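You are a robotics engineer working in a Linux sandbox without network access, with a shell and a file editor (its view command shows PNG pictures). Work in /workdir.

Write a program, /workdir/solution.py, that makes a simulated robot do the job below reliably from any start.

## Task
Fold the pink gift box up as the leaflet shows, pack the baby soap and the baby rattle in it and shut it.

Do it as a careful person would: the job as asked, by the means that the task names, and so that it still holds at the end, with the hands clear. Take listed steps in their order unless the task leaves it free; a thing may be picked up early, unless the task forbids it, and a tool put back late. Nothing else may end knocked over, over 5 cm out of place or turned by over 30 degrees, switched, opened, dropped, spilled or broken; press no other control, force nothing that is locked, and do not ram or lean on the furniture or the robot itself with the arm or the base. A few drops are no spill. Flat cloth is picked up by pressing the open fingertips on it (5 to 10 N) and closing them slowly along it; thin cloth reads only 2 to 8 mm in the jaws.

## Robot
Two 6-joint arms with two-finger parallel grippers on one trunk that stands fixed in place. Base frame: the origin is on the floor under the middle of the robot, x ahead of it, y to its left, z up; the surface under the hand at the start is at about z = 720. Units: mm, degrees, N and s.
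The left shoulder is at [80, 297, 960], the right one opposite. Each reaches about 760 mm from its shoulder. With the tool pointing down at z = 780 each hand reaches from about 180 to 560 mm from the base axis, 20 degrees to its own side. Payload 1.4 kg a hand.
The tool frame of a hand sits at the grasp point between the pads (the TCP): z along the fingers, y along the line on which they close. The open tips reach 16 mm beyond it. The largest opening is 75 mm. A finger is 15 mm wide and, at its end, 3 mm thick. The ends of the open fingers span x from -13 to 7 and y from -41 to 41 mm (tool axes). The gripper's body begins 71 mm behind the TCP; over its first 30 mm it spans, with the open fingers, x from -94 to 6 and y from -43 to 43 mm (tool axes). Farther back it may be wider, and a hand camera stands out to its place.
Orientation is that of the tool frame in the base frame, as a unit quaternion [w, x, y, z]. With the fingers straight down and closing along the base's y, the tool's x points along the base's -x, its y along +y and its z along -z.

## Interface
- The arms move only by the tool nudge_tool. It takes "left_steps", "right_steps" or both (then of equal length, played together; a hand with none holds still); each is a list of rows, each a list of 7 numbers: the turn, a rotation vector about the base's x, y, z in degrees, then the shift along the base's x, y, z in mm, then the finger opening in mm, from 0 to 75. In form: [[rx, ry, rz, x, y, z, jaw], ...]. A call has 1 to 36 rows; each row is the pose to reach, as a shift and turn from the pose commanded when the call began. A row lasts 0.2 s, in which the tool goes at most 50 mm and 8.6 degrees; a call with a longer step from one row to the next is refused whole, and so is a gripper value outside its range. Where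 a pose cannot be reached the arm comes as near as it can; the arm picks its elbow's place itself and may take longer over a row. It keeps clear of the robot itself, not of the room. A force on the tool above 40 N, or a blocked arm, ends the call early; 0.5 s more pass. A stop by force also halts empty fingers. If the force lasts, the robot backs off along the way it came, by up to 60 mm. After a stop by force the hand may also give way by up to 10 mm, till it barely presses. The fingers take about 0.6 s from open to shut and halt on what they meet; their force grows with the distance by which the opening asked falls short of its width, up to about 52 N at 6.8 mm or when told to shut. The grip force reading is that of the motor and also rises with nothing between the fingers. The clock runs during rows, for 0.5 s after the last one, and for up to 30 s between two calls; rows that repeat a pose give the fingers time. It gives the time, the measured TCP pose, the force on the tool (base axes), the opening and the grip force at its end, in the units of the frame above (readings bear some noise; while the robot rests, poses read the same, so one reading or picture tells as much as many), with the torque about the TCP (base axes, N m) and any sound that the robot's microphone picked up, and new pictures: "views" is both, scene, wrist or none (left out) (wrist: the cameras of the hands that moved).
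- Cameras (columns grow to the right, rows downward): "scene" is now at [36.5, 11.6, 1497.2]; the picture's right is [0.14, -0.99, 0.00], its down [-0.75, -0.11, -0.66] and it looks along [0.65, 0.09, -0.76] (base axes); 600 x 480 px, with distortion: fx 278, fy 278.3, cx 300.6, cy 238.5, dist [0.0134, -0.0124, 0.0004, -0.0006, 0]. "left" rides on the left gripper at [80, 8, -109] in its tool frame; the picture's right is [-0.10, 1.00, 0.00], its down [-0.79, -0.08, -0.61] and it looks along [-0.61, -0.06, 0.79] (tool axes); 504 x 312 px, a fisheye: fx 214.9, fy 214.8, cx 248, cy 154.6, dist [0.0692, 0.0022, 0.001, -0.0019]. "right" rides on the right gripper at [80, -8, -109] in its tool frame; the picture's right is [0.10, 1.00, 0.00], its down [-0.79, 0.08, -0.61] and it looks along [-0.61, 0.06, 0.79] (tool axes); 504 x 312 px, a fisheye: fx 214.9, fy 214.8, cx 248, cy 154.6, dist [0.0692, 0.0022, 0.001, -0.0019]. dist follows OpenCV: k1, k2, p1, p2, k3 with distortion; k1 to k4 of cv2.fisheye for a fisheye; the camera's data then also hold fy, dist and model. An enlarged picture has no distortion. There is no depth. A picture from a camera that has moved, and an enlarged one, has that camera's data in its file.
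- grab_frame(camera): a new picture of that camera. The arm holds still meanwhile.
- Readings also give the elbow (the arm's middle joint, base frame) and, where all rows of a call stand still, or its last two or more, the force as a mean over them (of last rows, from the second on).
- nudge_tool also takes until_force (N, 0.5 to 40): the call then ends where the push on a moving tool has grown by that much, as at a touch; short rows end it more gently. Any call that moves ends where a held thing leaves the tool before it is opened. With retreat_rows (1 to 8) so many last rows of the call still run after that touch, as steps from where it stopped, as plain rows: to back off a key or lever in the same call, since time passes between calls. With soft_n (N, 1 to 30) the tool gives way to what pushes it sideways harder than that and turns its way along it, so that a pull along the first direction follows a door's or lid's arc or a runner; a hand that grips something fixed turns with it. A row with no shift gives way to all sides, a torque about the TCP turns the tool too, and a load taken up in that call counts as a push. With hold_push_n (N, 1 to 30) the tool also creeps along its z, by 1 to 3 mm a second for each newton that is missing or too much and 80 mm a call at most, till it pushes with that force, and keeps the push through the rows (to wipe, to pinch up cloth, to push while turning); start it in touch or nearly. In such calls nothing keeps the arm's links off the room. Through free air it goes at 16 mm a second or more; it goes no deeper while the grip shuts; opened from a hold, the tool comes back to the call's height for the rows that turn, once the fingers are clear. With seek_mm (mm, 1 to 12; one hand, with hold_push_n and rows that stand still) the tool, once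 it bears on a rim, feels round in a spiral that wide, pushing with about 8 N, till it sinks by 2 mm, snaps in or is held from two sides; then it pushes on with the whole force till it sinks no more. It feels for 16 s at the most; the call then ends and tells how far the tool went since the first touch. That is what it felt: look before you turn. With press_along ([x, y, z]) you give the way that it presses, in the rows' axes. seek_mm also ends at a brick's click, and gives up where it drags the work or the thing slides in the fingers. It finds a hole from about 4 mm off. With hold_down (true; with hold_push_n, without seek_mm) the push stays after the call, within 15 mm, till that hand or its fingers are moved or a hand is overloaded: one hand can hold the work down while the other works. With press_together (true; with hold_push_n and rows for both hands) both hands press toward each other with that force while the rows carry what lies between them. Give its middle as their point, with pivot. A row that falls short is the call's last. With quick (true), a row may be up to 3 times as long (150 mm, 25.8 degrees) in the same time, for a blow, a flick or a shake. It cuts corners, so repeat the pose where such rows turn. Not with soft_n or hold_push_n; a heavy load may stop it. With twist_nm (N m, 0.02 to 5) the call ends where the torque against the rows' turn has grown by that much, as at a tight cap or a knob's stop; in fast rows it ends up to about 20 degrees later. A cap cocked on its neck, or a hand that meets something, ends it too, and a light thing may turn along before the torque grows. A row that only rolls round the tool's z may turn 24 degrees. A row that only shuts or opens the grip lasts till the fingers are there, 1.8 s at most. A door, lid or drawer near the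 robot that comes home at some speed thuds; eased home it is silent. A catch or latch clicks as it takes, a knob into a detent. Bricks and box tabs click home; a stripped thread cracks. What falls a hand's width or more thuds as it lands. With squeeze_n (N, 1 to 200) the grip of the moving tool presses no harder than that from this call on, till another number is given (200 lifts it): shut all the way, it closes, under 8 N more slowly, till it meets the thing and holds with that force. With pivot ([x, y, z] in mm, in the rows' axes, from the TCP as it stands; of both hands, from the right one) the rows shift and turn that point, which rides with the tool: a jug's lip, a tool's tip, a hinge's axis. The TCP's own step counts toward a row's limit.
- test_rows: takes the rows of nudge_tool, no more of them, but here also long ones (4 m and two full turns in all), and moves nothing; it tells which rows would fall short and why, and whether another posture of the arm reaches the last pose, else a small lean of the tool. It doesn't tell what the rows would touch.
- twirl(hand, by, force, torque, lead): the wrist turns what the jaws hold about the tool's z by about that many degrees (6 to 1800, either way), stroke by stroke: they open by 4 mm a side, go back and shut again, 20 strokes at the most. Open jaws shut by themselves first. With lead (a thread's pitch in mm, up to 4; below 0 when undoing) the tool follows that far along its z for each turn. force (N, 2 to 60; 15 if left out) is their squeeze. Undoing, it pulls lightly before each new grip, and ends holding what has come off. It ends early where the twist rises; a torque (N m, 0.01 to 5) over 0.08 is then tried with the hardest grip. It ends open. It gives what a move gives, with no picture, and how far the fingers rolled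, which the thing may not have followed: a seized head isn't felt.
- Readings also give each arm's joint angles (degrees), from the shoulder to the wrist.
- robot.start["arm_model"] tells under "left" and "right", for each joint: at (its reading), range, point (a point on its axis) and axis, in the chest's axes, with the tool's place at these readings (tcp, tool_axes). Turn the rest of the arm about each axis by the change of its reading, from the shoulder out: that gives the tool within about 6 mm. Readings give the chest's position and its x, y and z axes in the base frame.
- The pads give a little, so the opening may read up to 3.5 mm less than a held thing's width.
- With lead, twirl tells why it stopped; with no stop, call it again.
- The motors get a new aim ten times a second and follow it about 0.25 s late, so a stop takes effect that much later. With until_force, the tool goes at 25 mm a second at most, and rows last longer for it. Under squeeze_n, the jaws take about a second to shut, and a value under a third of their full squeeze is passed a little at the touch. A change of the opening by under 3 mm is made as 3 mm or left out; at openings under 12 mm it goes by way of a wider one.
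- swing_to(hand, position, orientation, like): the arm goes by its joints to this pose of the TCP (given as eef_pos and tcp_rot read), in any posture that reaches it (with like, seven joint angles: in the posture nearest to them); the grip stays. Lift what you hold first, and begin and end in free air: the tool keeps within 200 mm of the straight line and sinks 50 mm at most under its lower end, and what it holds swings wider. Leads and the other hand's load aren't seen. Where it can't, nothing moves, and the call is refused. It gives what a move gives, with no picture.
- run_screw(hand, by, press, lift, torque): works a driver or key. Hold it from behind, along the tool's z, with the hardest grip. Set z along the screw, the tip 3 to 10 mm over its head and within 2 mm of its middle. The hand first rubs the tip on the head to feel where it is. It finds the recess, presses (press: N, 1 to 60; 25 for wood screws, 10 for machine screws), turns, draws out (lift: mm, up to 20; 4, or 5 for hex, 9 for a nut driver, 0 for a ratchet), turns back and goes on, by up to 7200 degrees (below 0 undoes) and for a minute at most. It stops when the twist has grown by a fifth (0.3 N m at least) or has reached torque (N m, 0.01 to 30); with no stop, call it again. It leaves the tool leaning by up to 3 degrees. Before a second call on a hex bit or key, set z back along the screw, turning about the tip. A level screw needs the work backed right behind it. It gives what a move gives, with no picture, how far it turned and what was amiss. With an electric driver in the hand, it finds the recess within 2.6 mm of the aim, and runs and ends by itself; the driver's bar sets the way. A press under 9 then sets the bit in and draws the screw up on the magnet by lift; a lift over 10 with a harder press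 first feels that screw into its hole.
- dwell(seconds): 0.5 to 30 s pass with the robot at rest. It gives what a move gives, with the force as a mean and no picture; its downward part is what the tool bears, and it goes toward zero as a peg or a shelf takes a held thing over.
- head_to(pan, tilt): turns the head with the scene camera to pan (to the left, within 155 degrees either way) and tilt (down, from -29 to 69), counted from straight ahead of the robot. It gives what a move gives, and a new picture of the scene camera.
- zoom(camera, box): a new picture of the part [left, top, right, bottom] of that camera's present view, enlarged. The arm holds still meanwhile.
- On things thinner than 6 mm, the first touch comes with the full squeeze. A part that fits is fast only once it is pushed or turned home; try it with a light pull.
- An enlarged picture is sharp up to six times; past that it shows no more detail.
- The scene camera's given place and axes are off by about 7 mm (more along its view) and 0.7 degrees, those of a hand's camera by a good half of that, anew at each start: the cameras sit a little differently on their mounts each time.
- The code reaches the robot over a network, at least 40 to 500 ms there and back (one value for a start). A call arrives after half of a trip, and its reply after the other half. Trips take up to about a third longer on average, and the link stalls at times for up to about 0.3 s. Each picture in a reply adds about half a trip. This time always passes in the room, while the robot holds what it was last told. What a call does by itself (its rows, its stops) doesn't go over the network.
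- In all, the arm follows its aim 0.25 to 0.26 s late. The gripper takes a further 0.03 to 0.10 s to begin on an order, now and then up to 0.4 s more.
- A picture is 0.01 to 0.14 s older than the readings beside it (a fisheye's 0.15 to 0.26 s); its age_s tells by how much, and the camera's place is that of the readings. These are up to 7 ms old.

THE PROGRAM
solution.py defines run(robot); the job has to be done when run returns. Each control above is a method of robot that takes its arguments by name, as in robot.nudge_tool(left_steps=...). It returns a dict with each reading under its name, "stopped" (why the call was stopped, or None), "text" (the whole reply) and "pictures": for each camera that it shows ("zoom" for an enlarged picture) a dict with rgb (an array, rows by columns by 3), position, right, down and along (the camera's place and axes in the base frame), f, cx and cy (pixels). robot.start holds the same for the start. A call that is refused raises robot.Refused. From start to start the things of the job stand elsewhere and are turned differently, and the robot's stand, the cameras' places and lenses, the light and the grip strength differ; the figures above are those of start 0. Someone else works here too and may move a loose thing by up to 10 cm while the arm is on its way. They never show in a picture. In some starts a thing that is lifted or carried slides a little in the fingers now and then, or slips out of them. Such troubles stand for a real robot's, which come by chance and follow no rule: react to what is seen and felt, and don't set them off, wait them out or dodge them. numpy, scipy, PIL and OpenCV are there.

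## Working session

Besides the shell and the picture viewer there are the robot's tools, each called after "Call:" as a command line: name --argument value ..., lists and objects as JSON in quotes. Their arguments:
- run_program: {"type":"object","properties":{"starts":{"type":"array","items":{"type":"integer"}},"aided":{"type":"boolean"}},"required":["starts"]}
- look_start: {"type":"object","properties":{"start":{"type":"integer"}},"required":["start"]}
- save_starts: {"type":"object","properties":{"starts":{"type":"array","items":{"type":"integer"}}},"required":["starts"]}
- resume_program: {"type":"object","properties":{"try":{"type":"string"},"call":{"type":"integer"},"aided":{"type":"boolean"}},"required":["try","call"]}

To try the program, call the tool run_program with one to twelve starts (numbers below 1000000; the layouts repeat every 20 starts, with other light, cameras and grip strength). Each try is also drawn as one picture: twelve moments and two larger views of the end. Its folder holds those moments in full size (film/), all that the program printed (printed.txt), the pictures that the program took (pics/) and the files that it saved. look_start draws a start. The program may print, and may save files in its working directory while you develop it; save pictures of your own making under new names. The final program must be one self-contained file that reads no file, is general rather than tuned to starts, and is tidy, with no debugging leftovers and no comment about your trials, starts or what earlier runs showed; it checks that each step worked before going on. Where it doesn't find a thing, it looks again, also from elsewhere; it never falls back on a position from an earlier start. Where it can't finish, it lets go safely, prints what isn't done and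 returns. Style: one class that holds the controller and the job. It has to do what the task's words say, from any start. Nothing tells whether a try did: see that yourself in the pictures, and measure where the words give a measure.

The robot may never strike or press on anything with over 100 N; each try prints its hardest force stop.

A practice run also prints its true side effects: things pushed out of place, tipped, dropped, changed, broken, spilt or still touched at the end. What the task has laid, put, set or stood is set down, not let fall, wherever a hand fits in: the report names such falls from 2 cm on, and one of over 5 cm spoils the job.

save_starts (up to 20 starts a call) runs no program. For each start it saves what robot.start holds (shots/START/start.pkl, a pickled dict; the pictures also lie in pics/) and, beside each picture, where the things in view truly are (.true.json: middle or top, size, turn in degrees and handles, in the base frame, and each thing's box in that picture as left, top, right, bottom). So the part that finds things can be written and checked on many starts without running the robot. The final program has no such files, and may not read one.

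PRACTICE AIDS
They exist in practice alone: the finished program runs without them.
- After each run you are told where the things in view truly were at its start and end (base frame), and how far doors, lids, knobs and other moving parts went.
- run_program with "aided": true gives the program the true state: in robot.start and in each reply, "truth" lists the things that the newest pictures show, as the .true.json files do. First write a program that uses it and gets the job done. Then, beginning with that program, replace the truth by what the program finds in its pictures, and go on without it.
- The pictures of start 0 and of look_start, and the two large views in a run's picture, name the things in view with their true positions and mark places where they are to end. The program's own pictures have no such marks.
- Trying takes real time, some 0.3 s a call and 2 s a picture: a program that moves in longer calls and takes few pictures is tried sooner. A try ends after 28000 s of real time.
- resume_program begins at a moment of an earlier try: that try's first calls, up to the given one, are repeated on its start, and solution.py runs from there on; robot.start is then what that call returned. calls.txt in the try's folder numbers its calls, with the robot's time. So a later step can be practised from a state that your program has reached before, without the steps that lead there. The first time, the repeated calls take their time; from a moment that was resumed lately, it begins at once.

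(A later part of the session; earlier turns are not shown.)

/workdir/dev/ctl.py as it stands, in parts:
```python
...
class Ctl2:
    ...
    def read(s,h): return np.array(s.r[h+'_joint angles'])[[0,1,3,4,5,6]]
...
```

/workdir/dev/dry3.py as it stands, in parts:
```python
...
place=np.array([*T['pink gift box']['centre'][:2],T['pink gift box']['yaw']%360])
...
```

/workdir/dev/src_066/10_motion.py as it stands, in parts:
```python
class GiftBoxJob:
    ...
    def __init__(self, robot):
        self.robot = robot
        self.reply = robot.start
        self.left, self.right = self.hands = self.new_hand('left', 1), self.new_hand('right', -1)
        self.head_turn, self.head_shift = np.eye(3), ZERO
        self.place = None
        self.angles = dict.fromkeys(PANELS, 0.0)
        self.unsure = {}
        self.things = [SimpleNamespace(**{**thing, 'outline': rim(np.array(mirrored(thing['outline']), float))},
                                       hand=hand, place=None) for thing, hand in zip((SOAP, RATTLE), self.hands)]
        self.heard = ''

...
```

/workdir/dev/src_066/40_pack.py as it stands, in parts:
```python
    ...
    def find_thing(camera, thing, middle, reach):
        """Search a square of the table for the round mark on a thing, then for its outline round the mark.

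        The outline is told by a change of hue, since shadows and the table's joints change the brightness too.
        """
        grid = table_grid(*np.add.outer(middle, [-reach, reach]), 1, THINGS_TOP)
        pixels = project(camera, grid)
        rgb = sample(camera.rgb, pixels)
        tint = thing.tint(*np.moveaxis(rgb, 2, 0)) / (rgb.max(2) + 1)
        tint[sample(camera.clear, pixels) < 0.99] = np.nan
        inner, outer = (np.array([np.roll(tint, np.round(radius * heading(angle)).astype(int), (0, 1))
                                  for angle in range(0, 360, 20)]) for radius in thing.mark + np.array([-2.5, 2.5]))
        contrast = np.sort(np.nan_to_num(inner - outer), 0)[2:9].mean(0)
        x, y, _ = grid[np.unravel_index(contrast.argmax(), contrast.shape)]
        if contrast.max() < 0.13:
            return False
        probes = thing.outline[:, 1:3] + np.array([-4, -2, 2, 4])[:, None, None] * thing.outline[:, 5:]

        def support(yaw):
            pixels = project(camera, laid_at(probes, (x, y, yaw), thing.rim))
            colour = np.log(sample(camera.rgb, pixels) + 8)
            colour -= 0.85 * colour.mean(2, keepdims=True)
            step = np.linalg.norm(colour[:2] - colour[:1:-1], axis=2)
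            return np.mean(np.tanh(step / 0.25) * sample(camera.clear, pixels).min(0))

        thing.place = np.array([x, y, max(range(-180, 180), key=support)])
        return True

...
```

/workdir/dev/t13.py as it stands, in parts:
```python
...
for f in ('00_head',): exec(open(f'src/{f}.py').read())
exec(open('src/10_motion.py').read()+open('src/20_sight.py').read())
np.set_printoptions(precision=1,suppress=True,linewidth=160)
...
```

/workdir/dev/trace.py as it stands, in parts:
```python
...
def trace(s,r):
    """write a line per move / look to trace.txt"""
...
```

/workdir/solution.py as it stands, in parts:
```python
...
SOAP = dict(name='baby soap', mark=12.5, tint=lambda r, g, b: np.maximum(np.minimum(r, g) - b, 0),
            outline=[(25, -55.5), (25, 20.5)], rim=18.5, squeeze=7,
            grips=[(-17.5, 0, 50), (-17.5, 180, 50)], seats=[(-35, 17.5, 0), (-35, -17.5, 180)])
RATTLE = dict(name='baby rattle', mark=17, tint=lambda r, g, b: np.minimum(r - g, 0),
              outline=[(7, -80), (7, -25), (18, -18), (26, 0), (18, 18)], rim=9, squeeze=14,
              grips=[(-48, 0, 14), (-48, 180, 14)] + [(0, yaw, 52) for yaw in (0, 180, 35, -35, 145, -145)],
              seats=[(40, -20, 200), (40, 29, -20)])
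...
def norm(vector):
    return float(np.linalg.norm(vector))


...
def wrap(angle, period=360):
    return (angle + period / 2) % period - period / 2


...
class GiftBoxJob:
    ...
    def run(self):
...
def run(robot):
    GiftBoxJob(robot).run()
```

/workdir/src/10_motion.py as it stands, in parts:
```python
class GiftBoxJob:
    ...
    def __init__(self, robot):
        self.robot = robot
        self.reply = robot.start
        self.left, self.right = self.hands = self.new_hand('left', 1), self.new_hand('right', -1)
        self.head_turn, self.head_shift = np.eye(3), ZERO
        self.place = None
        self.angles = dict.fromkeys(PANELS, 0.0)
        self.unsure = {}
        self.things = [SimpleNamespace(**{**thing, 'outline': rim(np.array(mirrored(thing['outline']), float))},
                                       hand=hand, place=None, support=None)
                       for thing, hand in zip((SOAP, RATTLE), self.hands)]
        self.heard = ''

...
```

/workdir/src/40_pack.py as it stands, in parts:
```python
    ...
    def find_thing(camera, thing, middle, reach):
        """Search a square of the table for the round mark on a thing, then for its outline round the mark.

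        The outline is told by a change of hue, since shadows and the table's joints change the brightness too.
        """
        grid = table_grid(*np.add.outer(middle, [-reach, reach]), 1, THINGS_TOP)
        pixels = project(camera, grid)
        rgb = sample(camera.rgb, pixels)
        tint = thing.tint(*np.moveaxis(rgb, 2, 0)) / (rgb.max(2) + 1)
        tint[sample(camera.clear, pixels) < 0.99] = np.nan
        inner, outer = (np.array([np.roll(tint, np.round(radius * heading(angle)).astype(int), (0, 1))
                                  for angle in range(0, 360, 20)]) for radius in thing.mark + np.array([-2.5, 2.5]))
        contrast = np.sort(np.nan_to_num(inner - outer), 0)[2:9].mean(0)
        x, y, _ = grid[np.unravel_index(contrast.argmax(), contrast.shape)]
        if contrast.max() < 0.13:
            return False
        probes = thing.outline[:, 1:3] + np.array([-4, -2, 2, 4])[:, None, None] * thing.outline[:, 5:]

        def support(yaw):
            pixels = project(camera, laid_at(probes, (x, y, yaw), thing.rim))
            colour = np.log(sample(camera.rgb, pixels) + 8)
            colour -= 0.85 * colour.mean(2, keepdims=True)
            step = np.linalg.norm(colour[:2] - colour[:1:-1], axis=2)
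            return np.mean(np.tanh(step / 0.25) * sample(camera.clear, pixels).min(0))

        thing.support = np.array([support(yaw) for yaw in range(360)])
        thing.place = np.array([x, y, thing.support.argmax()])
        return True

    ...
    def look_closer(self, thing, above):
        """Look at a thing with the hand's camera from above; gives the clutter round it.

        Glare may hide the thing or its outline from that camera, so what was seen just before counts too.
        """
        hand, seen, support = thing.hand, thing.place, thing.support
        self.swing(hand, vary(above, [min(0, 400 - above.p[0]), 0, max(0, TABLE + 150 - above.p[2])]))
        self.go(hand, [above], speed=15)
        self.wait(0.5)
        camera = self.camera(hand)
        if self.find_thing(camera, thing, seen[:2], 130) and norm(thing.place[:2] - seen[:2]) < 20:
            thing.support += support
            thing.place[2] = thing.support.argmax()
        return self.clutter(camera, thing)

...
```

View /workdir/pics/clutter_check2.png

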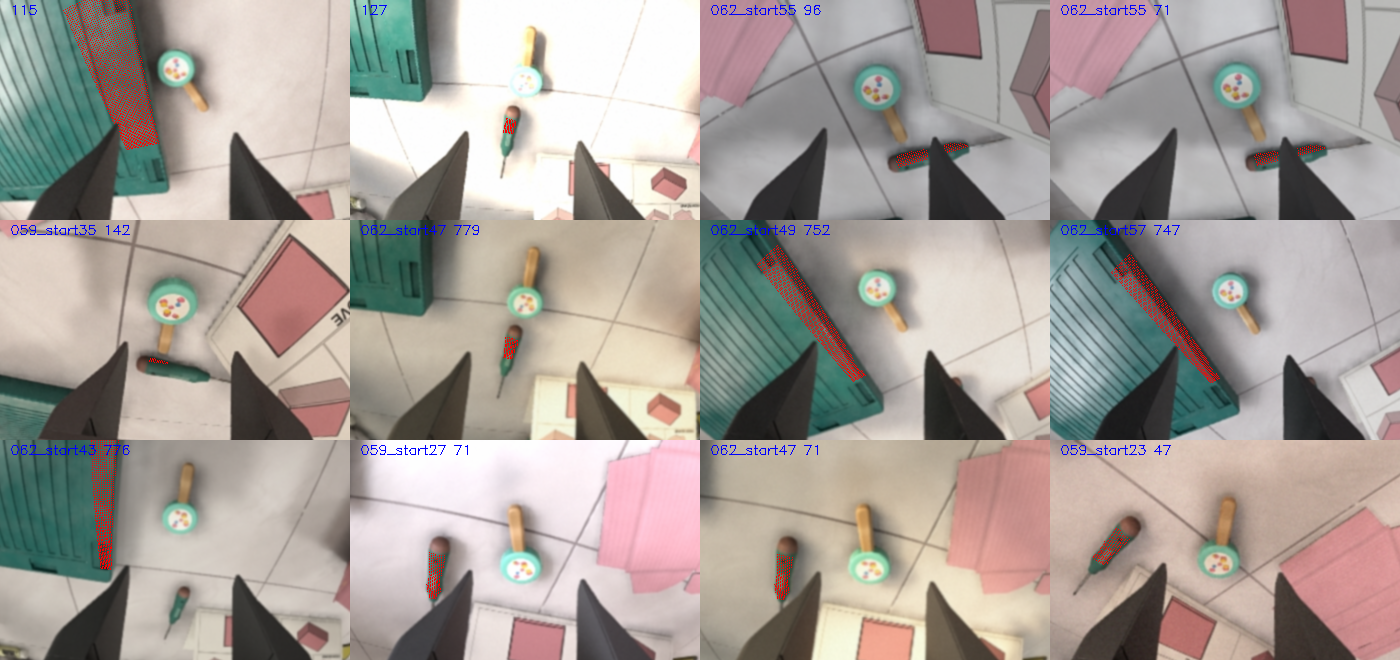

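```bash
cd /workdir; python3 - <<'EOF'
def sub(path, old, new):
    s = open(path).read()
    assert s.count(old) == 1, (path, old, s.count(old))
    open(path, 'w').write(s.replace(old, new))
P = 'src/40_pack.py'
sub(P, """        thing.support = np.array([support(yaw) for yaw in range(360)])
        thing.place = np.array([x, y, thing.support.argmax()])
""", """        thing.place = np.array([x, y, max(range(-180, 180), key=support)])
""")
sub(P, """        Glare may hide the thing or its outline from that camera, so what was seen just before counts too.
        \"\"\"
        hand, seen, support = thing.hand, thing.place, thing.support
""", """        If glare hides the thing from that camera, it is taken to lie where the scene camera has just seen it.
        \"\"\"
        hand = thing.hand
""")
sub(P, """        if self.find_thing(camera, thing, seen[:2], 130) and norm(thing.place[:2] - seen[:2]) < 20:
            thing.support += support
            thing.place[2] = thing.support.argmax()
""", """        self.find_thing(camera, thing, thing.place[:2], 130)
""")
sub('src/10_motion.py', "hand=hand, place=None, support=None)\n                       for thing, hand in zip((SOAP, RATTLE), self.hands)]",
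    "hand=hand, place=None) for thing, hand in zip((SOAP, RATTLE), self.hands)]")
EOF
cat > dev/j6.py <<'EOF'
def job(s,r):
    trace(s,r)
    room=s.make_room; normal=s.stands
    def crowded_room():
        if min(norm(s.place[:2]-p) for p in ((429,115),(320,15),(301,37),(295,79)))<2.5+8 and abs(wrap(s.place[2]+158))>8:
            print('rattle goes beside the panel')
            s.stands=lambda th: normal(th) if th is s.things[0] else [(x,-484,yaw) for x,yaw in ((355,100),(355,120),(355,80),(420,-100),(420,-120))]
        try: room()
        finally: s.stands=normal
    s.make_room=crowded_room
    s.run()
EOF
./b2.sh dev/j3.py; python3 dev/dry3.py 4 /workdir/dev/stub.py 2>&1 | egrep -v "'gap'" | cut -c1-170 | tail -12; ./b2.sh dev/j6.py; python3 -m py_compile solution.py; sed -n '/def look_closer/,/def check_grip/p;/def carry(self/,$p' src/40_pack.py
```

```text
4 PLAN baby soap 0 (50, array([  0. , -14.7,  19.3]), array([ -7.9,  -7.9, -89.8]), array([382.5, 390. ,  90. ]), array([ 0.,  0., 32.]))
330 PLAN baby soap 0 (50, array([ -2.5, -14.8,  24. ]), array([ -0.8, -14.9, -88.8]), array([410. ,  57.5, 360. ]), array([ 0. ,  0. , 77.5]))
351 PLAN baby rattle 0 (52, array([ 0. ,  0. , 18.5]), array([  -0.,   -0., -125.]), array([335.,  11., 160.]), array([  0. ,   0. , 192.5]))
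The box is folded, packed and shut.
ok 4 880.9999999999991
    def look_closer(self, thing, above):
        """Look at a thing with the hand's camera from above; gives the clutter round it.

        If glare hides the thing from that camera, it is taken to lie where the scene camera has just seen it.
        """
        hand = thing.hand
        self.swing(hand, vary(above, [min(0, 400 - above.p[0]), 0, max(0, TABLE + 150 - above.p[2])]))
        self.go(hand, [above], speed=15)
        self.wait(0.5)
        camera = self.camera(hand)
        self.find_thing(camera, thing, thing.place[:2], 130)
        return self.clutter(camera, thing)

    def pick_up(self, thing, plan):
        hand, pick = thing.hand, self.placed(plan.wide, thing.place)
        self.go(hand, [vary(pick, UP * 60)], speed=15)
        down, floor = self.touch_down(hand, vary(pick, -UP * 2.5), 8)
        if floor > 10:
            raise RuntimeError(f'the fingers have not got down beside the {thing.name}')
        self.go(hand, [vary(down, UP * 2.5)] * 2)
        self.set_jaw(hand, 0, squeeze_n=thing.squeeze)
        self.set_jaw(hand, 0, 4)
        self.check_grip(thing, plan)
        hand.loaded = True
        self.go(hand, [vary(hand.way, UP * 15)], speed=4)
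        self.go(hand, [vary(pick, plan.lift, jaw=0)], speed=12)
        self.check_grip(thing, plan)

    def check_grip(self, thing, plan):
    def carry(self, thing, into_box, detour=True):
        """Move a thing into the box if that is asked and one grip will do, or else to a stand.

        With `detour`, a thing that is hard to get at amid clutter goes to a stand first.
        """
        stands, clutter = self.stands(thing), np.zeros((0, 3))
        goals = self.seats(thing) if into_box else stands
        for looks in range(3):
            choices = [(goals, clutter)] + [(stands, clutter)] * detour + [(goals, clutter[:0]), (stands, clutter[:0])]
            plan, seen = next(filter(None, (self.plan_carry(thing, *choice) for choice in choices)), None), thing.place
            if not plan:
                raise RuntimeError(f'the {thing.name} is out of reach')
            clutter = self.look_closer(thing, plan.above)
            crowded = not looks and clearance(self.placed(plan.wide, thing.place), clutter) < 2
            if abs(wrap(thing.place - seen)).max() < 20 and not crowded:
                self.pick_up(thing, plan)
                self.put_down(thing, plan)
                break
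            self.park(thing.hand)
        self.park(thing.hand)
```

Call:
run_program --starts '[127,115,55,100,105,108,112]' --aided true

```text
start 127: the program ran to its end; ended at 1476 s after 871 calls; force stops 0; side effects: none; picture: runs/068_start127/film.png
truly, at the start (base frame, mm): pink gift box middle [302.0, 32.0, 721.0], turned -158.0 degrees; baby soap middle [493.0, 285.0, 729.0], turned -11.0 degrees; pink gift box inside top [302.0, 30.0, 723.0], turned -158.0 degrees; baby rattle middle [470.0, -316.0, 729.0], turned -69.0 degrees; pink gift box left front ear middle [372.0, 160.0, 721.0], turned to -0.0 degrees (shut 90.0, open 0.0); pink gift box inner wall middle [245.0, 174.0, 721.0], turned to -0.0 degrees (shut 90.0, open 0.0); pink gift box wall top middle [256.0, 146.0, 721.0], turned to -0.0 degrees (shut 90.0, open 0.0); pink gift box front wall middle [267.0, 119.0, 721.0], turned to -0.0 degrees (shut 90.0, open 0.0); pink gift box left side middle [407.0, 74.0, 721.0], turned to -0.0 degrees (shut 90.0, open 0.0); pink gift box right front ear middle [162.0, 76.0, 721.0], turned to -0.0 degrees (shut 90.0, open 0.0); pink gift box left back ear middle [441.0, -12.0, 721.0], turned to 0.0 degrees (shut 90.0, open 0.0); pink gift box right side middle [197.0, -10.0, 721.0], turned to -0.0 degrees (shut 90.0, open 0.0); pink gift box back wall middle [336.0, -55.0, 721.0], turned to -0.0 degrees (shut 90.0, open 0.0); screwdriver middle [580.0, -419.0, 731.0], turned 84.0 degrees; pink gift box lid flap middle [400.0, -214.0, 721.0], turned to 0.0 degrees (shut 90.0, open 0.0); pink gift box right lid wing middle [276.0, -177.0, 721.0], turned to 0.0 degrees (shut 90.0, open 0.0)
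truly, at the end (base frame, mm): pink gift box middle [374.0, 34.0, 721.0], turned 180.0 degrees; screwdriver middle [580.0, -419.0, 731.0], turned 84.0 degrees; pink gift box wall top middle [374.0, 97.0, 775.0], turned to 86.6 degrees (shut 90.0, open 0.0); pink gift box right front ear middle [318.0, 98.0, 747.0], turned to 89.6 degrees (shut 90.0, open 0.0); screwdriver middle [618.0, 501.0, 733.0], turned 42.0 degrees; pink gift box front wall middle [374.0, 101.0, 748.0], turned to 89.5 degrees (shut 90.0, open 0.0); pink gift box inner wall middle [374.0, 93.0, 749.0], turned to 92.6 degrees (shut 90.0, open 0.0); pink gift box lid flap middle [374.0, 89.0, 750.0], turned to 86.3 degrees (shut 90.0, open 0.0); cabinet top panel middle [234.0, -765.0, 740.0], turned -94.0 degrees; pink gift box right side middle [288.0, 34.0, 748.0], turned to 91.4 degrees (shut 90.0, open 0.0); pink gift box right lid wing middle [292.0, 30.0, 754.0], turned to 90.9 degrees (shut 90.0, open 0.0); pink gift box right back ear middle [317.0, -29.0, 747.0], turned to 89.5 degrees (shut 90.0, open 0.0); pink gift box lid middle [374.0, 27.0, 773.0], turned to 93.5 degrees (shut 90.0, open 0.0); pink gift box back wall middle [373.0, -34.0, 748.0], turned to 87.7 degrees (shut 90.0, open 0.0)
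truly, parts that move: pink gift box left front ear turns from 90 (shut) to 0 (open) degrees: -0 at the start, -64.9 to 163.5 on the way, 89.6 at the end; pink gift box inner wall turns from 90 (shut) to 0 (open) degrees: -0 at the start, -0 to 109.7 on the way, 92.6 at the end; pink gift box wall top turns from 90 (shut) to 0 (open) degrees: -0 at the start, -0.1 to 95.5 on the way, 86.6 at the end; pink gift box front wall turns from 90 (shut) to 0 (open) degrees: -0 at the start, -0.1 to 90.5 on the way, 89.5 at the end; pink gift box left side turns from 90 (shut) to 0 (open) degrees: -0 at the start, -0 to 156.9 on the way, 89.8 at the end; pink gift box right front ear turns from 90 (shut) to 0 (open) degrees: -0 at the start, -71.3 to 169.4 on the way, 89.6 at the end; pink gift box left back ear turns from 90 (shut) to 0 (open) degrees: 0 at the start, -64.9 to 160.3 on the way, 89.5 at the end; pink gift box right side turns from 90 (shut) to 0 (open) degrees: -0 at the start, -0 to 158.7 on the way, 91.4 at the end
NOTE 574 952.0  ['heard: click, click']
Trouble in the step "pack the things": the baby rattle is not between the fingers
   at call 790
The box is folded, packed and shut.

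start 115: the program ran to its end; ended at 1622 s after 830 calls; force stops 1, the hardest at 40 N; side effects: none; picture: runs/068_start115/film.png
truly, at the start (base frame, mm): pink gift box middle [365.0, 31.0, 721.0], turned -155.0 degrees; baby soap middle [562.0, 244.0, 729.0], turned -156.0 degrees; pink gift box inside top [365.0, 30.0, 723.0], turned -155.0 degrees; baby rattle middle [603.0, -325.0, 729.0], turned 7.0 degrees; cabinet top panel middle [334.0, -765.0, 740.0], turned -94.0 degrees; screwdriver middle [680.0, -419.0, 731.0], turned 84.0 degrees; pink gift box inner wall middle [299.0, 169.0, 721.0], turned to -0.0 degrees (shut 90.0, open 0.0); pink gift box right lid wing middle [352.0, -179.0, 721.0], turned to 0.0 degrees (shut 90.0, open 0.0); pink gift box lid flap middle [479.0, -208.0, 721.0], turned to 0.0 degrees (shut 90.0, open 0.0); pink gift box wall top middle [312.0, 143.0, 721.0], turned to -0.0 degrees (shut 90.0, open 0.0); pink gift box left front ear middle [427.0, 164.0, 721.0], turned to -0.0 degrees (shut 90.0, open 0.0); pink gift box front wall middle [325.0, 116.0, 721.0], turned to -0.0 degrees (shut 90.0, open 0.0)
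truly, at the end (base frame, mm): pink gift box middle [376.0, 35.0, 721.0], turned 180.0 degrees; pink gift box wall top middle [377.0, 98.0, 775.0], turned to 86.3 degrees (shut 90.0, open 0.0); pink gift box front wall middle [377.0, 101.0, 748.0], turned to 89.5 degrees (shut 90.0, open 0.0); pink gift box inner wall middle [377.0, 94.0, 749.0], turned to 92.9 degrees (shut 90.0, open 0.0); pink gift box lid flap middle [377.0, 90.0, 749.0], turned to 85.9 degrees (shut 90.0, open 0.0); cabinet top panel middle [334.0, -765.0, 740.0], turned -94.0 degrees; screwdriver middle [680.0, -419.0, 731.0], turned 84.0 degrees; pink gift box right side middle [291.0, 35.0, 748.0], turned to 91.4 degrees (shut 90.0, open 0.0); pink gift box right lid wing middle [294.0, 30.0, 753.0], turned to 89.0 degrees (shut 90.0, open 0.0); pink gift box right back ear middle [320.0, -29.0, 747.0], turned to 89.5 degrees (shut 90.0, open 0.0); pink gift box lid middle [376.0, 28.0, 773.0], turned to 93.9 degrees (shut 90.0, open 0.0); pink gift box back wall middle [376.0, -33.0, 748.0], turned to 87.7 degrees (shut 90.0, open 0.0)
truly, parts that move: pink gift box inner wall turns from 90 (shut) to 0 (open) degrees: -0 at the start, -0 to 110.5 on the way, 92.9 at the end; pink gift box right lid wing turns from 90 (shut) to 0 (open) degrees: 0 at the start, 0 to 152.1 on the way, 89 at the end; pink gift box lid flap turns from 90 (shut) to 0 (open) degrees: 0 at the start, 0 to 112.8 on the way, 85.9 at the end; pink gift box wall top turns from 90 (shut) to 0 (open) degrees: -0 at the start, -0.1 to 95.7 on the way, 86.3 at the end; pink gift box left front ear turns from 90 (shut) to 0 (open) degrees: -0 at the start, -71.4 to 157.7 on the way, 89.6 at the end; pink gift box front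 wall turns from 90 (shut) to 0 (open) degrees: -0 at the start, -0.1 to 90.6 on the way, 89.5 at the end; pink gift box right front ear turns from 90 (shut) to 0 (open) degrees: -0 at the start, -71.8 to 172 on the way, 89.6 at the end; pink gift box left side turns from 90 (shut) to 0 (open) degrees: -0 at the start, -0 to 158.8 on the way, 89.6 at the end
NOTE 252 437.3 stopped in row 1 (left hand): the force on the tool passed its limit at 40 N (the readings ['stopped in row 1 (left hand): the force on the tool passed its limit at 40 N (the readings are from after the stop); the commanded pose is now the mea']
Trouble in the step "fold up the sides": stopped in row 1 (left hand): the force on the tool passed its limit at 40 N (the readings are from after the stop); the commanded pose is now the measured one
   at call 252
NOTE 334 614.6 stopped in row 17 (left hand): the arm was blocked (hand on something outside); the comman ['stopped in row 17 (left hand): the arm was blocked (hand on something outside); the commanded pose is now the measured one']
NOTE 348 639.8 stopped in row 20 (left hand): the arm was blocked (hand on something outside); the comman ['stopped in row 20 (left hand): the arm was blocked (hand on something outside); the commanded pose is now the measured one']
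NOTE 556 1058.8  ['heard: click, click']
NOTE 624 1209.0 stopped in row 10 (right hand): the arm was blocked (hand on something outside); the comma ['stopped in row 10 (right hand): the arm was blocked (hand on something outside); the commanded pose is now the measured one']
NOTE 625 1210.9 stopped in row 3 (right hand): the arm was blocked (hand on something outside); the comman ['stopped in row 3 (right hand): the arm was blocked (hand on something outside); the commanded pose is now the measured one']
The box is folded, packed and shut.

start 55: the program ran to its end; ended at 1560 s after 881 calls; force stops 0; side effects: none; picture: runs/068_start55/film.png
truly, at the start (base frame, mm): pink gift box middle [365.0, 31.0, 721.0], turned -155.0 degrees; baby soap middle [562.0, 244.0, 729.0], turned -156.0 degrees; pink gift box inside top [365.0, 30.0, 723.0], turned -155.0 degrees; baby rattle middle [603.0, -325.0, 729.0], turned 7.0 degrees; cabinet top panel middle [334.0, -765.0, 740.0], turned -94.0 degrees; screwdriver middle [680.0, -419.0, 731.0], turned 84.0 degrees; pink gift box inner wall middle [299.0, 169.0, 721.0], turned to -0.0 degrees (shut 90.0, open 0.0); pink gift box right lid wing middle [352.0, -179.0, 721.0], turned to 0.0 degrees (shut 90.0, open 0.0); pink gift box lid flap middle [479.0, -208.0, 721.0], turned to 0.0 degrees (shut 90.0, open 0.0); pink gift box wall top middle [312.0, 143.0, 721.0], turned to -0.0 degrees (shut 90.0, open 0.0); pink gift box left front ear middle [427.0, 164.0, 721.0], turned to -0.0 degrees (shut 90.0, open 0.0); pink gift box front wall middle [325.0, 116.0, 721.0], turned to -0.0 degrees (shut 90.0, open 0.0)
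truly, at the end (base frame, mm): pink gift box middle [381.0, 39.0, 721.0], turned 179.0 degrees; pink gift box wall top middle [382.0, 102.0, 775.0], turned to 88.1 degrees (shut 90.0, open 0.0); pink gift box right front ear middle [325.0, 103.0, 747.0], turned to 89.6 degrees (shut 90.0, open 0.0); pink gift box front wall middle [382.0, 105.0, 748.0], turned to 89.5 degrees (shut 90.0, open 0.0); pink gift box inner wall middle [382.0, 98.0, 749.0], turned to 91.2 degrees (shut 90.0, open 0.0); pink gift box lid flap middle [382.0, 94.0, 749.0], turned to 85.9 degrees (shut 90.0, open 0.0); cabinet top panel middle [334.0, -765.0, 740.0], turned -94.0 degrees; screwdriver middle [680.0, -419.0, 731.0], turned 84.0 degrees; pink gift box right side middle [295.0, 40.0, 748.0], turned to 91.3 degrees (shut 90.0, open 0.0); pink gift box right lid wing middle [299.0, 36.0, 753.0], turned to 90.6 degrees (shut 90.0, open 0.0); pink gift box lid middle [380.0, 32.0, 773.0], turned to 93.9 degrees (shut 90.0, open 0.0); pink gift box right back ear middle [323.0, -24.0, 747.0], turned to 89.5 degrees (shut 90.0, open 0.0); pink gift box back wall middle [379.0, -29.0, 748.0], turned to 87.7 degrees (shut 90.0, open 0.0)
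truly, parts that move: pink gift box inner wall turns from 90 (shut) to 0 (open) degrees: -0 at the start, -0 to 110.9 on the way, 91.2 at the end; pink gift box right lid wing turns from 90 (shut) to 0 (open) degrees: 0 at the start, 0 to 156.7 on the way, 90.6 at the end; pink gift box lid flap turns from 90 (shut) to 0 (open) degrees: 0 at the start, 0 to 112.6 on the way, 85.9 at the end; pink gift box wall top turns from 90 (shut) to 0 (open) degrees: -0 at the start, -0.1 to 97.1 on the way, 88.1 at the end; pink gift box left front ear turns from 90 (shut) to 0 (open) degrees: -0 at the start, -68.9 to 165.2 on the way, 89.6 at the end; pink gift box front wall turns from 90 (shut) to 0 (open) degrees: -0 at the start, -0 to 90.6 on the way, 89.5 at the end; pink gift box right front ear turns from 90 (shut) to 0 (open) degrees: -0 at the start, -69 to 172 on the way, 89.6 at the end; pink gift box left side turns from 90 (shut) to 0 (open) degrees: -0 at the start, -0 to 158 on the way, 89.7 at the end
NOTE 313 523.4 stopped in row 10 (left hand): the arm was blocked (hand on something outside); the comman ['stopped in row 10 (left hand): the arm was blocked (hand on something outside); the commanded pose is now the measured one']
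NOTE 314 525.2 stopped in row 3 (left hand): the arm was blocked (hand on something outside); the command ['stopped in row 3 (left hand): the arm was blocked (hand on something outside); the commanded pose is now the measured one']
NOTE 327 545.4 stopped in row 17 (left hand): the arm was blocked (hand on something outside); the comman ['stopped in row 17 (left hand): the arm was blocked (hand on something outside); the commanded pose is now the measured one']
NOTE 602 1045.5  ['heard: click, click']
NOTE 670 1185.2 stopped in row 10 (right hand): the arm was blocked (hand on something outside); the comma ['stopped in row 10 (right hand): the arm was blocked (hand on something outside); the commanded pose is now the measured one']
The box is folded, packed and shut.

start 100: the program ran to its end; ended at 1515 s after 802 calls; force stops 0; side effects: none; picture: runs/068_start100/film.png
truly, at the start (base frame, mm): pink gift box middle [429.0, 115.0, 721.0], turned 178.0 degrees; baby soap middle [547.0, 313.0, 729.0], turned 113.0 degrees; pink gift box inside top [429.0, 113.0, 723.0], turned 178.0 degrees; baby rattle middle [533.0, -309.0, 729.0], turned 130.0 degrees; pink gift box right lid wing middle [321.0, -66.0, 721.0], turned to 0.0 degrees (shut 90.0, open 0.0); pink gift box lid flap middle [420.0, -149.0, 721.0], turned to 0.0 degrees (shut 90.0, open 0.0); pink gift box lid middle [423.0, -66.0, 721.0], turned to -0.0 degrees (shut 90.0, open 0.0); pink gift box right back ear middle [313.0, 26.0, 721.0], turned to 0.0 degrees (shut 90.0, open 0.0); pink gift box back wall middle [426.0, 22.0, 721.0], turned to -0.0 degrees (shut 90.0, open 0.0); pink gift box left lid wing middle [524.0, -72.0, 721.0], turned to 0.0 degrees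 (shut 90.0, open 0.0); pink gift box right side middle [316.0, 119.0, 721.0], turned to -0.0 degrees (shut 90.0, open 0.0); pink gift box left back ear middle [539.0, 19.0, 721.0], turned to 0.0 degrees (shut 90.0, open 0.0); pink gift box inner wall middle [434.0, 268.0, 721.0], turned to -0.0 degrees (shut 90.0, open 0.0); pink gift box left side middle [542.0, 112.0, 721.0], turned to -0.0 degrees (shut 90.0, open 0.0); pink gift box right front ear middle [319.0, 211.0, 721.0], turned to -0.0 degrees (shut 90.0, open 0.0); pink gift box wall top middle [433.0, 238.0, 721.0], turned to -0.0 degrees (shut 90.0, open 0.0)
truly, at the end (base frame, mm): pink gift box middle [379.0, 39.0, 721.0], turned -180.0 degrees; pink gift box wall top middle [378.0, 102.0, 775.0], turned to 90.1 degrees (shut 90.0, open 0.0); pink gift box front wall middle [378.0, 106.0, 748.0], turned to 89.5 degrees (shut 90.0, open 0.0); pink gift box inner wall middle [378.0, 98.0, 748.0], turned to 89.1 degrees (shut 90.0, open 0.0); pink gift box lid flap middle [378.0, 94.0, 750.0], turned to 86.3 degrees (shut 90.0, open 0.0); cabinet top panel middle [334.0, -766.0, 740.0], turned -94.0 degrees; screwdriver middle [680.0, -419.0, 731.0], turned 84.0 degrees; pink gift box right side middle [293.0, 38.0, 748.0], turned to 91.2 degrees (shut 90.0, open 0.0); pink gift box right lid wing middle [297.0, 34.0, 753.0], turned to 91.1 degrees (shut 90.0, open 0.0); pink gift box lid middle [379.0, 32.0, 773.0], turned to 93.5 degrees (shut 90.0, open 0.0); pink gift box right back ear middle [322.0, -25.0, 747.0], turned to 89.5 degrees (shut 90.0, open 0.0); pink gift box back wall middle [379.0, -29.0, 748.0], turned to 87.7 degrees (shut 90.0, open 0.0)
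truly, parts that move: pink gift box right lid wing turns from 90 (shut) to 0 (open) degrees: 0 at the start, 0 to 156.8 on the way, 91.1 at the end; pink gift box lid flap turns from 90 (shut) to 0 (open) degrees: 0 at the start, 0 to 112.8 on the way, 86.3 at the end; pink gift box lid turns from 90 (shut) to 0 (open) degrees: -0 at the start, -0.1 to 93.5 on the way, 93.5 at the end; pink gift box right back ear turns from 90 (shut) to 0 (open) degrees: 0 at the start, -69 to 172 on the way, 89.5 at the end; pink gift box back wall turns from 90 (shut) to 0 (open) degrees: -0 at the start, -1.2 to 90.5 on the way, 87.7 at the end; pink gift box left lid wing turns from 90 (shut) to 0 (open) degrees: 0 at the start, 0 to 163 on the way, 95.5 at the end; pink gift box right side turns from 90 (shut) to 0 (open) degrees: -0 at the start, -0 to 158.1 on the way, 91.2 at the end; pink gift box left back ear turns from 90 (shut) to 0 (open) degrees: 0 at the start, -64.7 to 160.1 on the way, 89.5 at the end
rattle goes beside the panel
NOTE 506 919.0 stopped in row 2 (left hand): the held thing left the tool; the commanded pose is now the  ['stopped in row 2 (left hand): the held thing left the tool; the commanded pose is now the measured one']
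NOTE 521 958.5  ['heard: click, click']
NOTE 591 1100.6 stopped in row 10 (right hand): the arm was blocked (hand on something outside); the comma ['stopped in row 10 (right hand): the arm was blocked (hand on something outside); the commanded pose is now the measured one']
NOTE 592 1102.6 stopped in row 3 (right hand): the arm was blocked (hand on something outside); the comman ['stopped in row 3 (right hand): the arm was blocked (hand on something outside); the commanded pose is now the measured one']
The box is folded, packed and shut.

start 105: the program ran to its end; ended at 1407 s after 792 calls; force stops 0; side effects: none; picture: runs/068_start105/film.png
truly, at the start (base frame, mm): pink gift box middle [320.0, 15.0, 721.0], turned 177.0 degrees; baby soap middle [537.0, 290.0, 729.0], turned -20.0 degrees; pink gift box inside top [320.0, 13.0, 723.0], turned 177.0 degrees; baby rattle middle [499.0, -276.0, 729.0], turned -74.0 degrees; right pink door pivot pin middle [458.0, 749.0, 866.0], slid to -0.0 (shut 0.0, open 8.0); cabinet top panel middle [284.0, -765.0, 740.0], turned -94.0 degrees; screwdriver middle [630.0, -419.0, 731.0], turned 84.0 degrees; pink gift box lid flap middle [308.0, -250.0, 721.0], turned to 0.0 degrees (shut 90.0, open 0.0); screwdriver middle [668.0, 501.0, 733.0], turned 42.0 degrees; loose right pink cabinet door middle [642.0, 777.0, 855.0], turned 132.0 degrees; pink gift box lid middle [312.0, -166.0, 721.0], turned to -0.0 degrees (shut 90.0, open 0.0); pink gift box left lid wing middle [413.0, -174.0, 721.0], turned to 0.0 degrees (shut 90.0, open 0.0); pink gift box inner wall middle [327.0, 167.0, 721.0], turned to -0.0 degrees (shut 90.0, open 0.0); pink gift box right lid wing middle [210.0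, -165.0, 721.0], turned to 0.0 degrees (shut 90.0, open 0.0); pink gift box wall top middle [326.0, 138.0, 721.0], turned to -0.0 degrees (shut 90.0, open 0.0)
truly, at the end (base frame, mm): pink gift box middle [371.0, 36.0, 721.0], turned 179.0 degrees; screwdriver middle [630.0, -419.0, 731.0], turned 84.0 degrees; pink gift box wall top middle [372.0, 99.0, 774.0], turned to 91.1 degrees (shut 90.0, open 0.0); pink gift box right front ear middle [315.0, 100.0, 748.0], turned to 89.6 degrees (shut 90.0, open 0.0); pink gift box front wall middle [372.0, 103.0, 748.0], turned to 89.5 degrees (shut 90.0, open 0.0); pink gift box inner wall middle [372.0, 96.0, 748.0], turned to 88.2 degrees (shut 90.0, open 0.0); pink gift box lid flap middle [371.0, 91.0, 749.0], turned to 85.9 degrees (shut 90.0, open 0.0); cabinet top panel middle [284.0, -765.0, 740.0], turned -94.0 degrees; screwdriver middle [668.0, 501.0, 733.0], turned 42.0 degrees; pink gift box right side middle [284.0, 37.0, 748.0], turned to 90.3 degrees (shut 90.0, open 0.0); pink gift box right lid wing middle [289.0, 33.0, 753.0], turned to 91.7 degrees (shut 90.0, open 0.0); pink gift box lid middle [371.0, 29.0, 773.0], turned to 93.9 degrees (shut 90.0, open 0.0); pink gift box right back ear middle [313.0, -27.0, 748.0], turned to 89.5 degrees (shut 90.0, open 0.0); pink gift box back wall middle [370.0, -32.0, 748.0], turned to 87.7 degrees (shut 90.0, open 0.0)
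truly, parts that move: right pink door pivot pin slides from 0 (shut) to 8 (open) mm: -0 at the start, -0 to -0 on the way, -0 at the end; pink gift box lid flap turns from 90 (shut) to 0 (open) degrees: 0 at the start, 0 to 111.9 on the way, 85.9 at the end; pink gift box lid turns from 90 (shut) to 0 (open) degrees: -0 at the start, -0.1 to 93.9 on the way, 93.9 at the end; pink gift box left lid wing turns from 90 (shut) to 0 (open) degrees: 0 at the start, 0 to 162.4 on the way, 94.8 at the end; pink gift box inner wall turns from 90 (shut) to 0 (open) degrees: -0 at the start, -0 to 109.7 on the way, 88.2 at the end; pink gift box right lid wing turns from 90 (shut) to 0 (open) degrees: 0 at the start, 0 to 157.6 on the way, 91.7 at the end; pink gift box wall top turns from 90 (shut) to 0 (open) degrees: -0 at the start, -0 to 96.7 on the way, 91.1 at the end; pink gift box front wall turns from 90 (shut) to 0 (open) degrees: -0 at the start, -0.1 to 90.6 on the way, 89.5 at the end
rattle goes beside the panel
NOTE 261 431.0 stopped in row 10 (left hand): the arm was blocked (hand on something outside); the comman ['stopped in row 10 (left hand): the arm was blocked (hand on something outside); the commanded pose is now the measured one']
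NOTE 262 433.3 stopped in row 3 (left hand): the arm was blocked (hand on something outside); the command ['stopped in row 3 (left hand): the arm was blocked (hand on something outside); the commanded pose is now the measured one']
NOTE 276 458.6 stopped in row 10 (left hand): the arm was blocked (hand on something outside); the comman ['stopped in row 10 (left hand): the arm was blocked (hand on something outside); the commanded pose is now the measured one']
NOTE 277 460.3 stopped in row 3 (left hand): the arm was blocked (hand on something outside); the command ['stopped in row 3 (left hand): the arm was blocked (hand on something outside); the commanded pose is now the measured one']
NOTE 290 480.7 stopped in row 17 (left hand): the arm was blocked; the commanded pose is now the measured ['stopped in row 17 (left hand): the arm was blocked; the commanded pose is now the measured one']
NOTE 291 483.2 stopped in row 4 (left hand): the arm was blocked (hand on something outside); the command ['stopped in row 4 (left hand): the arm was blocked (hand on something outside); the commanded pose is now the measured one']
NOTE 304 504.8 stopped in row 20 (left hand): the arm was blocked (hand on something outside); the comman ['stopped in row 20 (left hand): the arm was blocked (hand on something outside); the commanded pose is now the measured one']
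NOTE 501 848.2 stopped in row 2 (left hand): the held thing left the tool; the commanded pose is now the  ['stopped in row 2 (left hand): the held thing left the tool; the commanded pose is now the measured one']
NOTE 524 907.7  ['heard: click, click']
NOTE 586 1027.3 stopped in row 10 (right hand): the arm was blocked (hand on something outside); the comma ['stopped in row 10 (right hand): the arm was blocked (hand on something outside); the commanded pose is now the measured one']
The box is folded, packed and shut.

start 108: the program ran to its end; ended at 1464 s after 839 calls; force stops 0; side effects: none; picture: runs/068_start108/film.png
truly, at the start (base frame, mm): pink gift box middle [301.0, 37.0, 721.0], turned 159.0 degrees; baby soap middle [496.0, 259.0, 729.0], turned 179.0 degrees; pink gift box inside top [300.0, 36.0, 723.0], turned 159.0 degrees; baby rattle middle [519.0, -275.0, 729.0], turned 177.0 degrees; right pink door pivot pin middle [408.0, 749.0, 866.0], slid to -0.0 (shut 0.0, open 8.0); pink gift box left back ear middle [374.0, -90.0, 721.0], turned to 0.0 degrees (shut 90.0, open 0.0); pink gift box back wall middle [268.0, -50.0, 721.0], turned to -0.0 degrees (shut 90.0, open 0.0); pink gift box left lid wing middle [330.0, -171.0, 721.0], turned to 0.0 degrees (shut 90.0, open 0.0); pink gift box lid middle [236.0, -132.0, 721.0], turned to -0.0 degrees (shut 90.0, open 0.0); pink gift box left side middle [407.0, -3.0, 721.0], turned to -0.0 degrees (shut 90.0, open 0.0); pink gift box lid flap middle [207.0, -210.0, 721.0], turned to 0.0 degrees (shut 90.0, open 0.0); pink gift box right lid wing middle [140.0, -99.0, 721.0], turned to 0.0 degrees (shut 90.0, open 0.0); pink gift box right back ear middle [162.0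, -9.0, 721.0], turned to 0.0 degrees (shut 90.0, open 0.0); pink gift box right side middle [195.0, 77.0, 721.0], turned to -0.0 degrees (shut 90.0, open 0.0); pink gift box left front ear middle [440.0, 83.0, 721.0], turned to -0.0 degrees (shut 90.0, open 0.0); pink gift box front wall middle [334.0, 124.0, 721.0], turned to -0.0 degrees (shut 90.0, open 0.0)
truly, at the end (base frame, mm): pink gift box middle [372.0, 35.0, 721.0], turned -180.0 degrees; screwdriver middle [580.0, -419.0, 731.0], turned 84.0 degrees; pink gift box wall top middle [372.0, 98.0, 774.0], turned to 92.6 degrees (shut 90.0, open 0.0); pink gift box front wall middle [372.0, 101.0, 748.0], turned to 89.5 degrees (shut 90.0, open 0.0); screwdriver middle [618.0, 501.0, 733.0], turned 42.0 degrees; pink gift box inner wall middle [372.0, 94.0, 748.0], turned to 86.7 degrees (shut 90.0, open 0.0); pink gift box lid flap middle [372.0, 90.0, 750.0], turned to 86.5 degrees (shut 90.0, open 0.0); cabinet top panel middle [233.0, -766.0, 740.0], turned -94.0 degrees; pink gift box right side middle [286.0, 34.0, 748.0], turned to 91.3 degrees (shut 90.0, open 0.0); pink gift box right lid wing middle [290.0, 30.0, 754.0], turned to 90.4 degrees (shut 90.0, open 0.0); pink gift box lid middle [372.0, 28.0, 773.0], turned to 93.3 degrees (shut 90.0, open 0.0); pink gift box right back ear middle [316.0, -29.0, 747.0], turned to 89.5 degrees (shut 90.0, open 0.0); pink gift box back wall middle [372.0, -33.0, 748.0], turned to 87.7 degrees (shut 90.0, open 0.0)
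truly, parts that move: right pink door pivot pin slides from 0 (shut) to 8 (open) mm: -0 at the start, -0 to -0 on the way, -0 at the end; pink gift box left back ear turns from 90 (shut) to 0 (open) degrees: 0 at the start, -66.2 to 163.3 on the way, 89.5 at the end; pink gift box back wall turns from 90 (shut) to 0 (open) degrees: -0 at the start, -1 to 90.5 on the way, 87.7 at the end; pink gift box left lid wing turns from 90 (shut) to 0 (open) degrees: 0 at the start, 0 to 161.3 on the way, 94.3 at the end; pink gift box lid turns from 90 (shut) to 0 (open) degrees: -0 at the start, -0 to 93.3 on the way, 93.3 at the end; pink gift box left side turns from 90 (shut) to 0 (open) degrees: -0 at the start, -0 to 157.2 on the way, 89.9 at the end; pink gift box lid flap turns from 90 (shut) to 0 (open) degrees: 0 at the start, 0 to 113.8 on the way, 86.5 at the end; pink gift box right lid wing turns from 90 (shut) to 0 (open) degrees: 0 at the start, 0 to 154.7 on the way, 90.4 at the end
rattle goes beside the panel
NOTE 302 500.0 stopped in row 17 (left hand): the arm was blocked (hand on something outside); the comman ['stopped in row 17 (left hand): the arm was blocked (hand on something outside); the commanded pose is now the measured one']
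NOTE 303 501.9 stopped in row 4 (left hand): the arm was blocked (hand on something outside); the command ['stopped in row 4 (left hand): the arm was blocked (hand on something outside); the commanded pose is now the measured one']
NOTE 316 523.2 stopped in row 20 (left hand): the arm was blocked (hand on something outside); the comman ['stopped in row 20 (left hand): the arm was blocked (hand on something outside); the commanded pose is now the measured one']
NOTE 551 912.1 stopped in row 2 (left hand): the held thing left the tool; the commanded pose is now the  ['stopped in row 2 (left hand): the held thing left the tool; the commanded pose is now the measured one']
NOTE 561 937.9 stopped in row 3 (left hand): the held thing left the tool; the commanded pose is now the  ['stopped in row 3 (left hand): the held thing left the tool; the commanded pose is now the measured one']
NOTE 574 973.3  ['heard: click, click']
The box is folded, packed and shut.

start 112: the program ran to its end; ended at 1971 s after 912 calls; force stops 1, the hardest at 40 N; side effects: cabinet top was pushed out of place; picture: runs/068_start112/film.png
truly, at the start (base frame, mm): pink gift box middle [295.0, 79.0, 721.0], turned 164.0 degrees; baby soap middle [489.0, 280.0, 729.0], turned -173.0 degrees; pink gift box inside top [295.0, 78.0, 723.0], turned 164.0 degrees; baby rattle middle [484.0, -260.0, 729.0], turned 157.0 degrees; right pink door pivot pin middle [408.0, 749.0, 866.0], slid to -0.0 (shut 0.0, open 8.0); pink gift box lid middle [245.0, -95.0, 721.0], turned to -0.0 degrees (shut 90.0, open 0.0); pink gift box back wall middle [269.0, -10.0, 721.0], turned to -0.0 degrees (shut 90.0, open 0.0); pink gift box lid flap middle [222.0, -175.0, 721.0],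 turned to 0.0 degrees (shut 90.0, open 0.0); pink gift box left lid wing middle [342.0, -126.0, 721.0], turned to 0.0 degrees (shut 90.0, open 0.0); pink gift box right lid wing middle [146.0, -69.0, 721.0], turned to 0.0 degrees (shut 90.0, open 0.0); pink gift box left back ear middle [378.0, -41.0, 721.0], turned to 0.0 degrees (shut 90.0, open 0.0); pink gift box right back ear middle [161.0, 22.0, 721.0], turned to 0.0 degrees (shut 90.0, open 0.0); pink gift box left side middle [404.0, 48.0, 721.0], turned to -0.0 degrees (shut 90.0, open 0.0); pink gift box right side middle [187.0, 111.0, 721.0], turned to -0.0 degrees (shut 90.0, open 0.0); screwdriver middle [618.0, 501.0, 733.0], turned 42.0 degrees; loose right pink cabinet door middle [592.0, 777.0, 855.0], turned 132.0 degrees
truly, at the end (base frame, mm): pink gift box middle [377.0, 44.0, 721.0], turned -179.0 degrees; screwdriver middle [580.0, -419.0, 731.0], turned 84.0 degrees; pink gift box wall top middle [376.0, 107.0, 775.0], turned to 85.5 degrees (shut 90.0, open 0.0); pink gift box right front ear middle [319.0, 106.0, 748.0], turned to 89.6 degrees (shut 90.0, open 0.0); pink gift box front wall middle [376.0, 110.0, 748.0], turned to 89.5 degrees (shut 90.0, open 0.0); pink gift box inner wall middle [376.0, 103.0, 749.0], turned to 93.7 degrees (shut 90.0, open 0.0); screwdriver middle [618.0, 501.0, 733.0], turned 42.0 degrees; pink gift box lid flap middle [376.0, 99.0, 751.0], turned to 86.8 degrees (shut 90.0, open 0.0); pink gift box right side middle [290.0, 43.0, 748.0], turned to 90.1 degrees (shut 90.0, open 0.0); pink gift box right lid wing middle [296.0, 38.0, 754.0], turned to 93.2 degrees (shut 90.0, open 0.0); pink gift box lid middle [377.0, 36.0, 774.0], turned to 92.9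 degrees (shut 90.0, open 0.0); pink gift box right back ear middle [320.0, -21.0, 748.0], turned to 89.5 degrees (shut 90.0, open 0.0); pink gift box back wall middle [377.0, -24.0, 748.0], turned to 87.7 degrees (shut 90.0, open 0.0)
truly, parts that move: right pink door pivot pin slides from 0 (shut) to 8 (open) mm: -0 at the start, -0 to -0 on the way, -0 at the end; pink gift box lid turns from 90 (shut) to 0 (open) degrees: -0 at the start, -0 to 92.9 on the way, 92.9 at the end; pink gift box back wall turns from 90 (shut) to 0 (open) degrees: -0 at the start, -1 to 90.5 on the way, 87.7 at the end; pink gift box lid flap turns from 90 (shut) to 0 (open) degrees: 0 at the start, 0 to 113.3 on the way, 86.8 at the end; pink gift box left lid wing turns from 90 (shut) to 0 (open) degrees: 0 at the start, 0 to 159.2 on the way, 93.3 at the end; pink gift box right lid wing turns from 90 (shut) to 0 (open) degrees: 0 at the start, 0 to 159.2 on the way, 93.2 at the end; pink gift box left back ear turns from 90 (shut) to 0 (open) degrees: 0 at the start, -58 to 158.9 on the way, 89.5 at the end; pink gift box right back ear turns from 90 (shut) to 0 (open) degrees: 0 at the start, -59.4 to 172 on the way, 89.5 at the end
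rattle goes beside the panel
NOTE 597 1255.2 stopped in row 8 (left hand): the held thing left the tool; the commanded pose is now the  ['stopped in row 8 (left hand): the held thing left the tool; the commanded pose is now the measured one']
NOTE 617 1312.0  ['heard: click, click']
NOTE 829 1796.5 stopped in row 4 (right hand): the force on the tool passed its limit at 40 N (the reading ['stopped in row 4 (right hand): the force on the tool passed its limit at 40 N (the readings are from after the stop); the commanded pose is now the me']
Trouble in the step "pack the things": stopped in row 4 (right hand): the force on the tool passed its limit at 40 N (the readings are from after the stop); the commanded pose is now the measured one
   at call 829
The box is folded, packed and shut.
```

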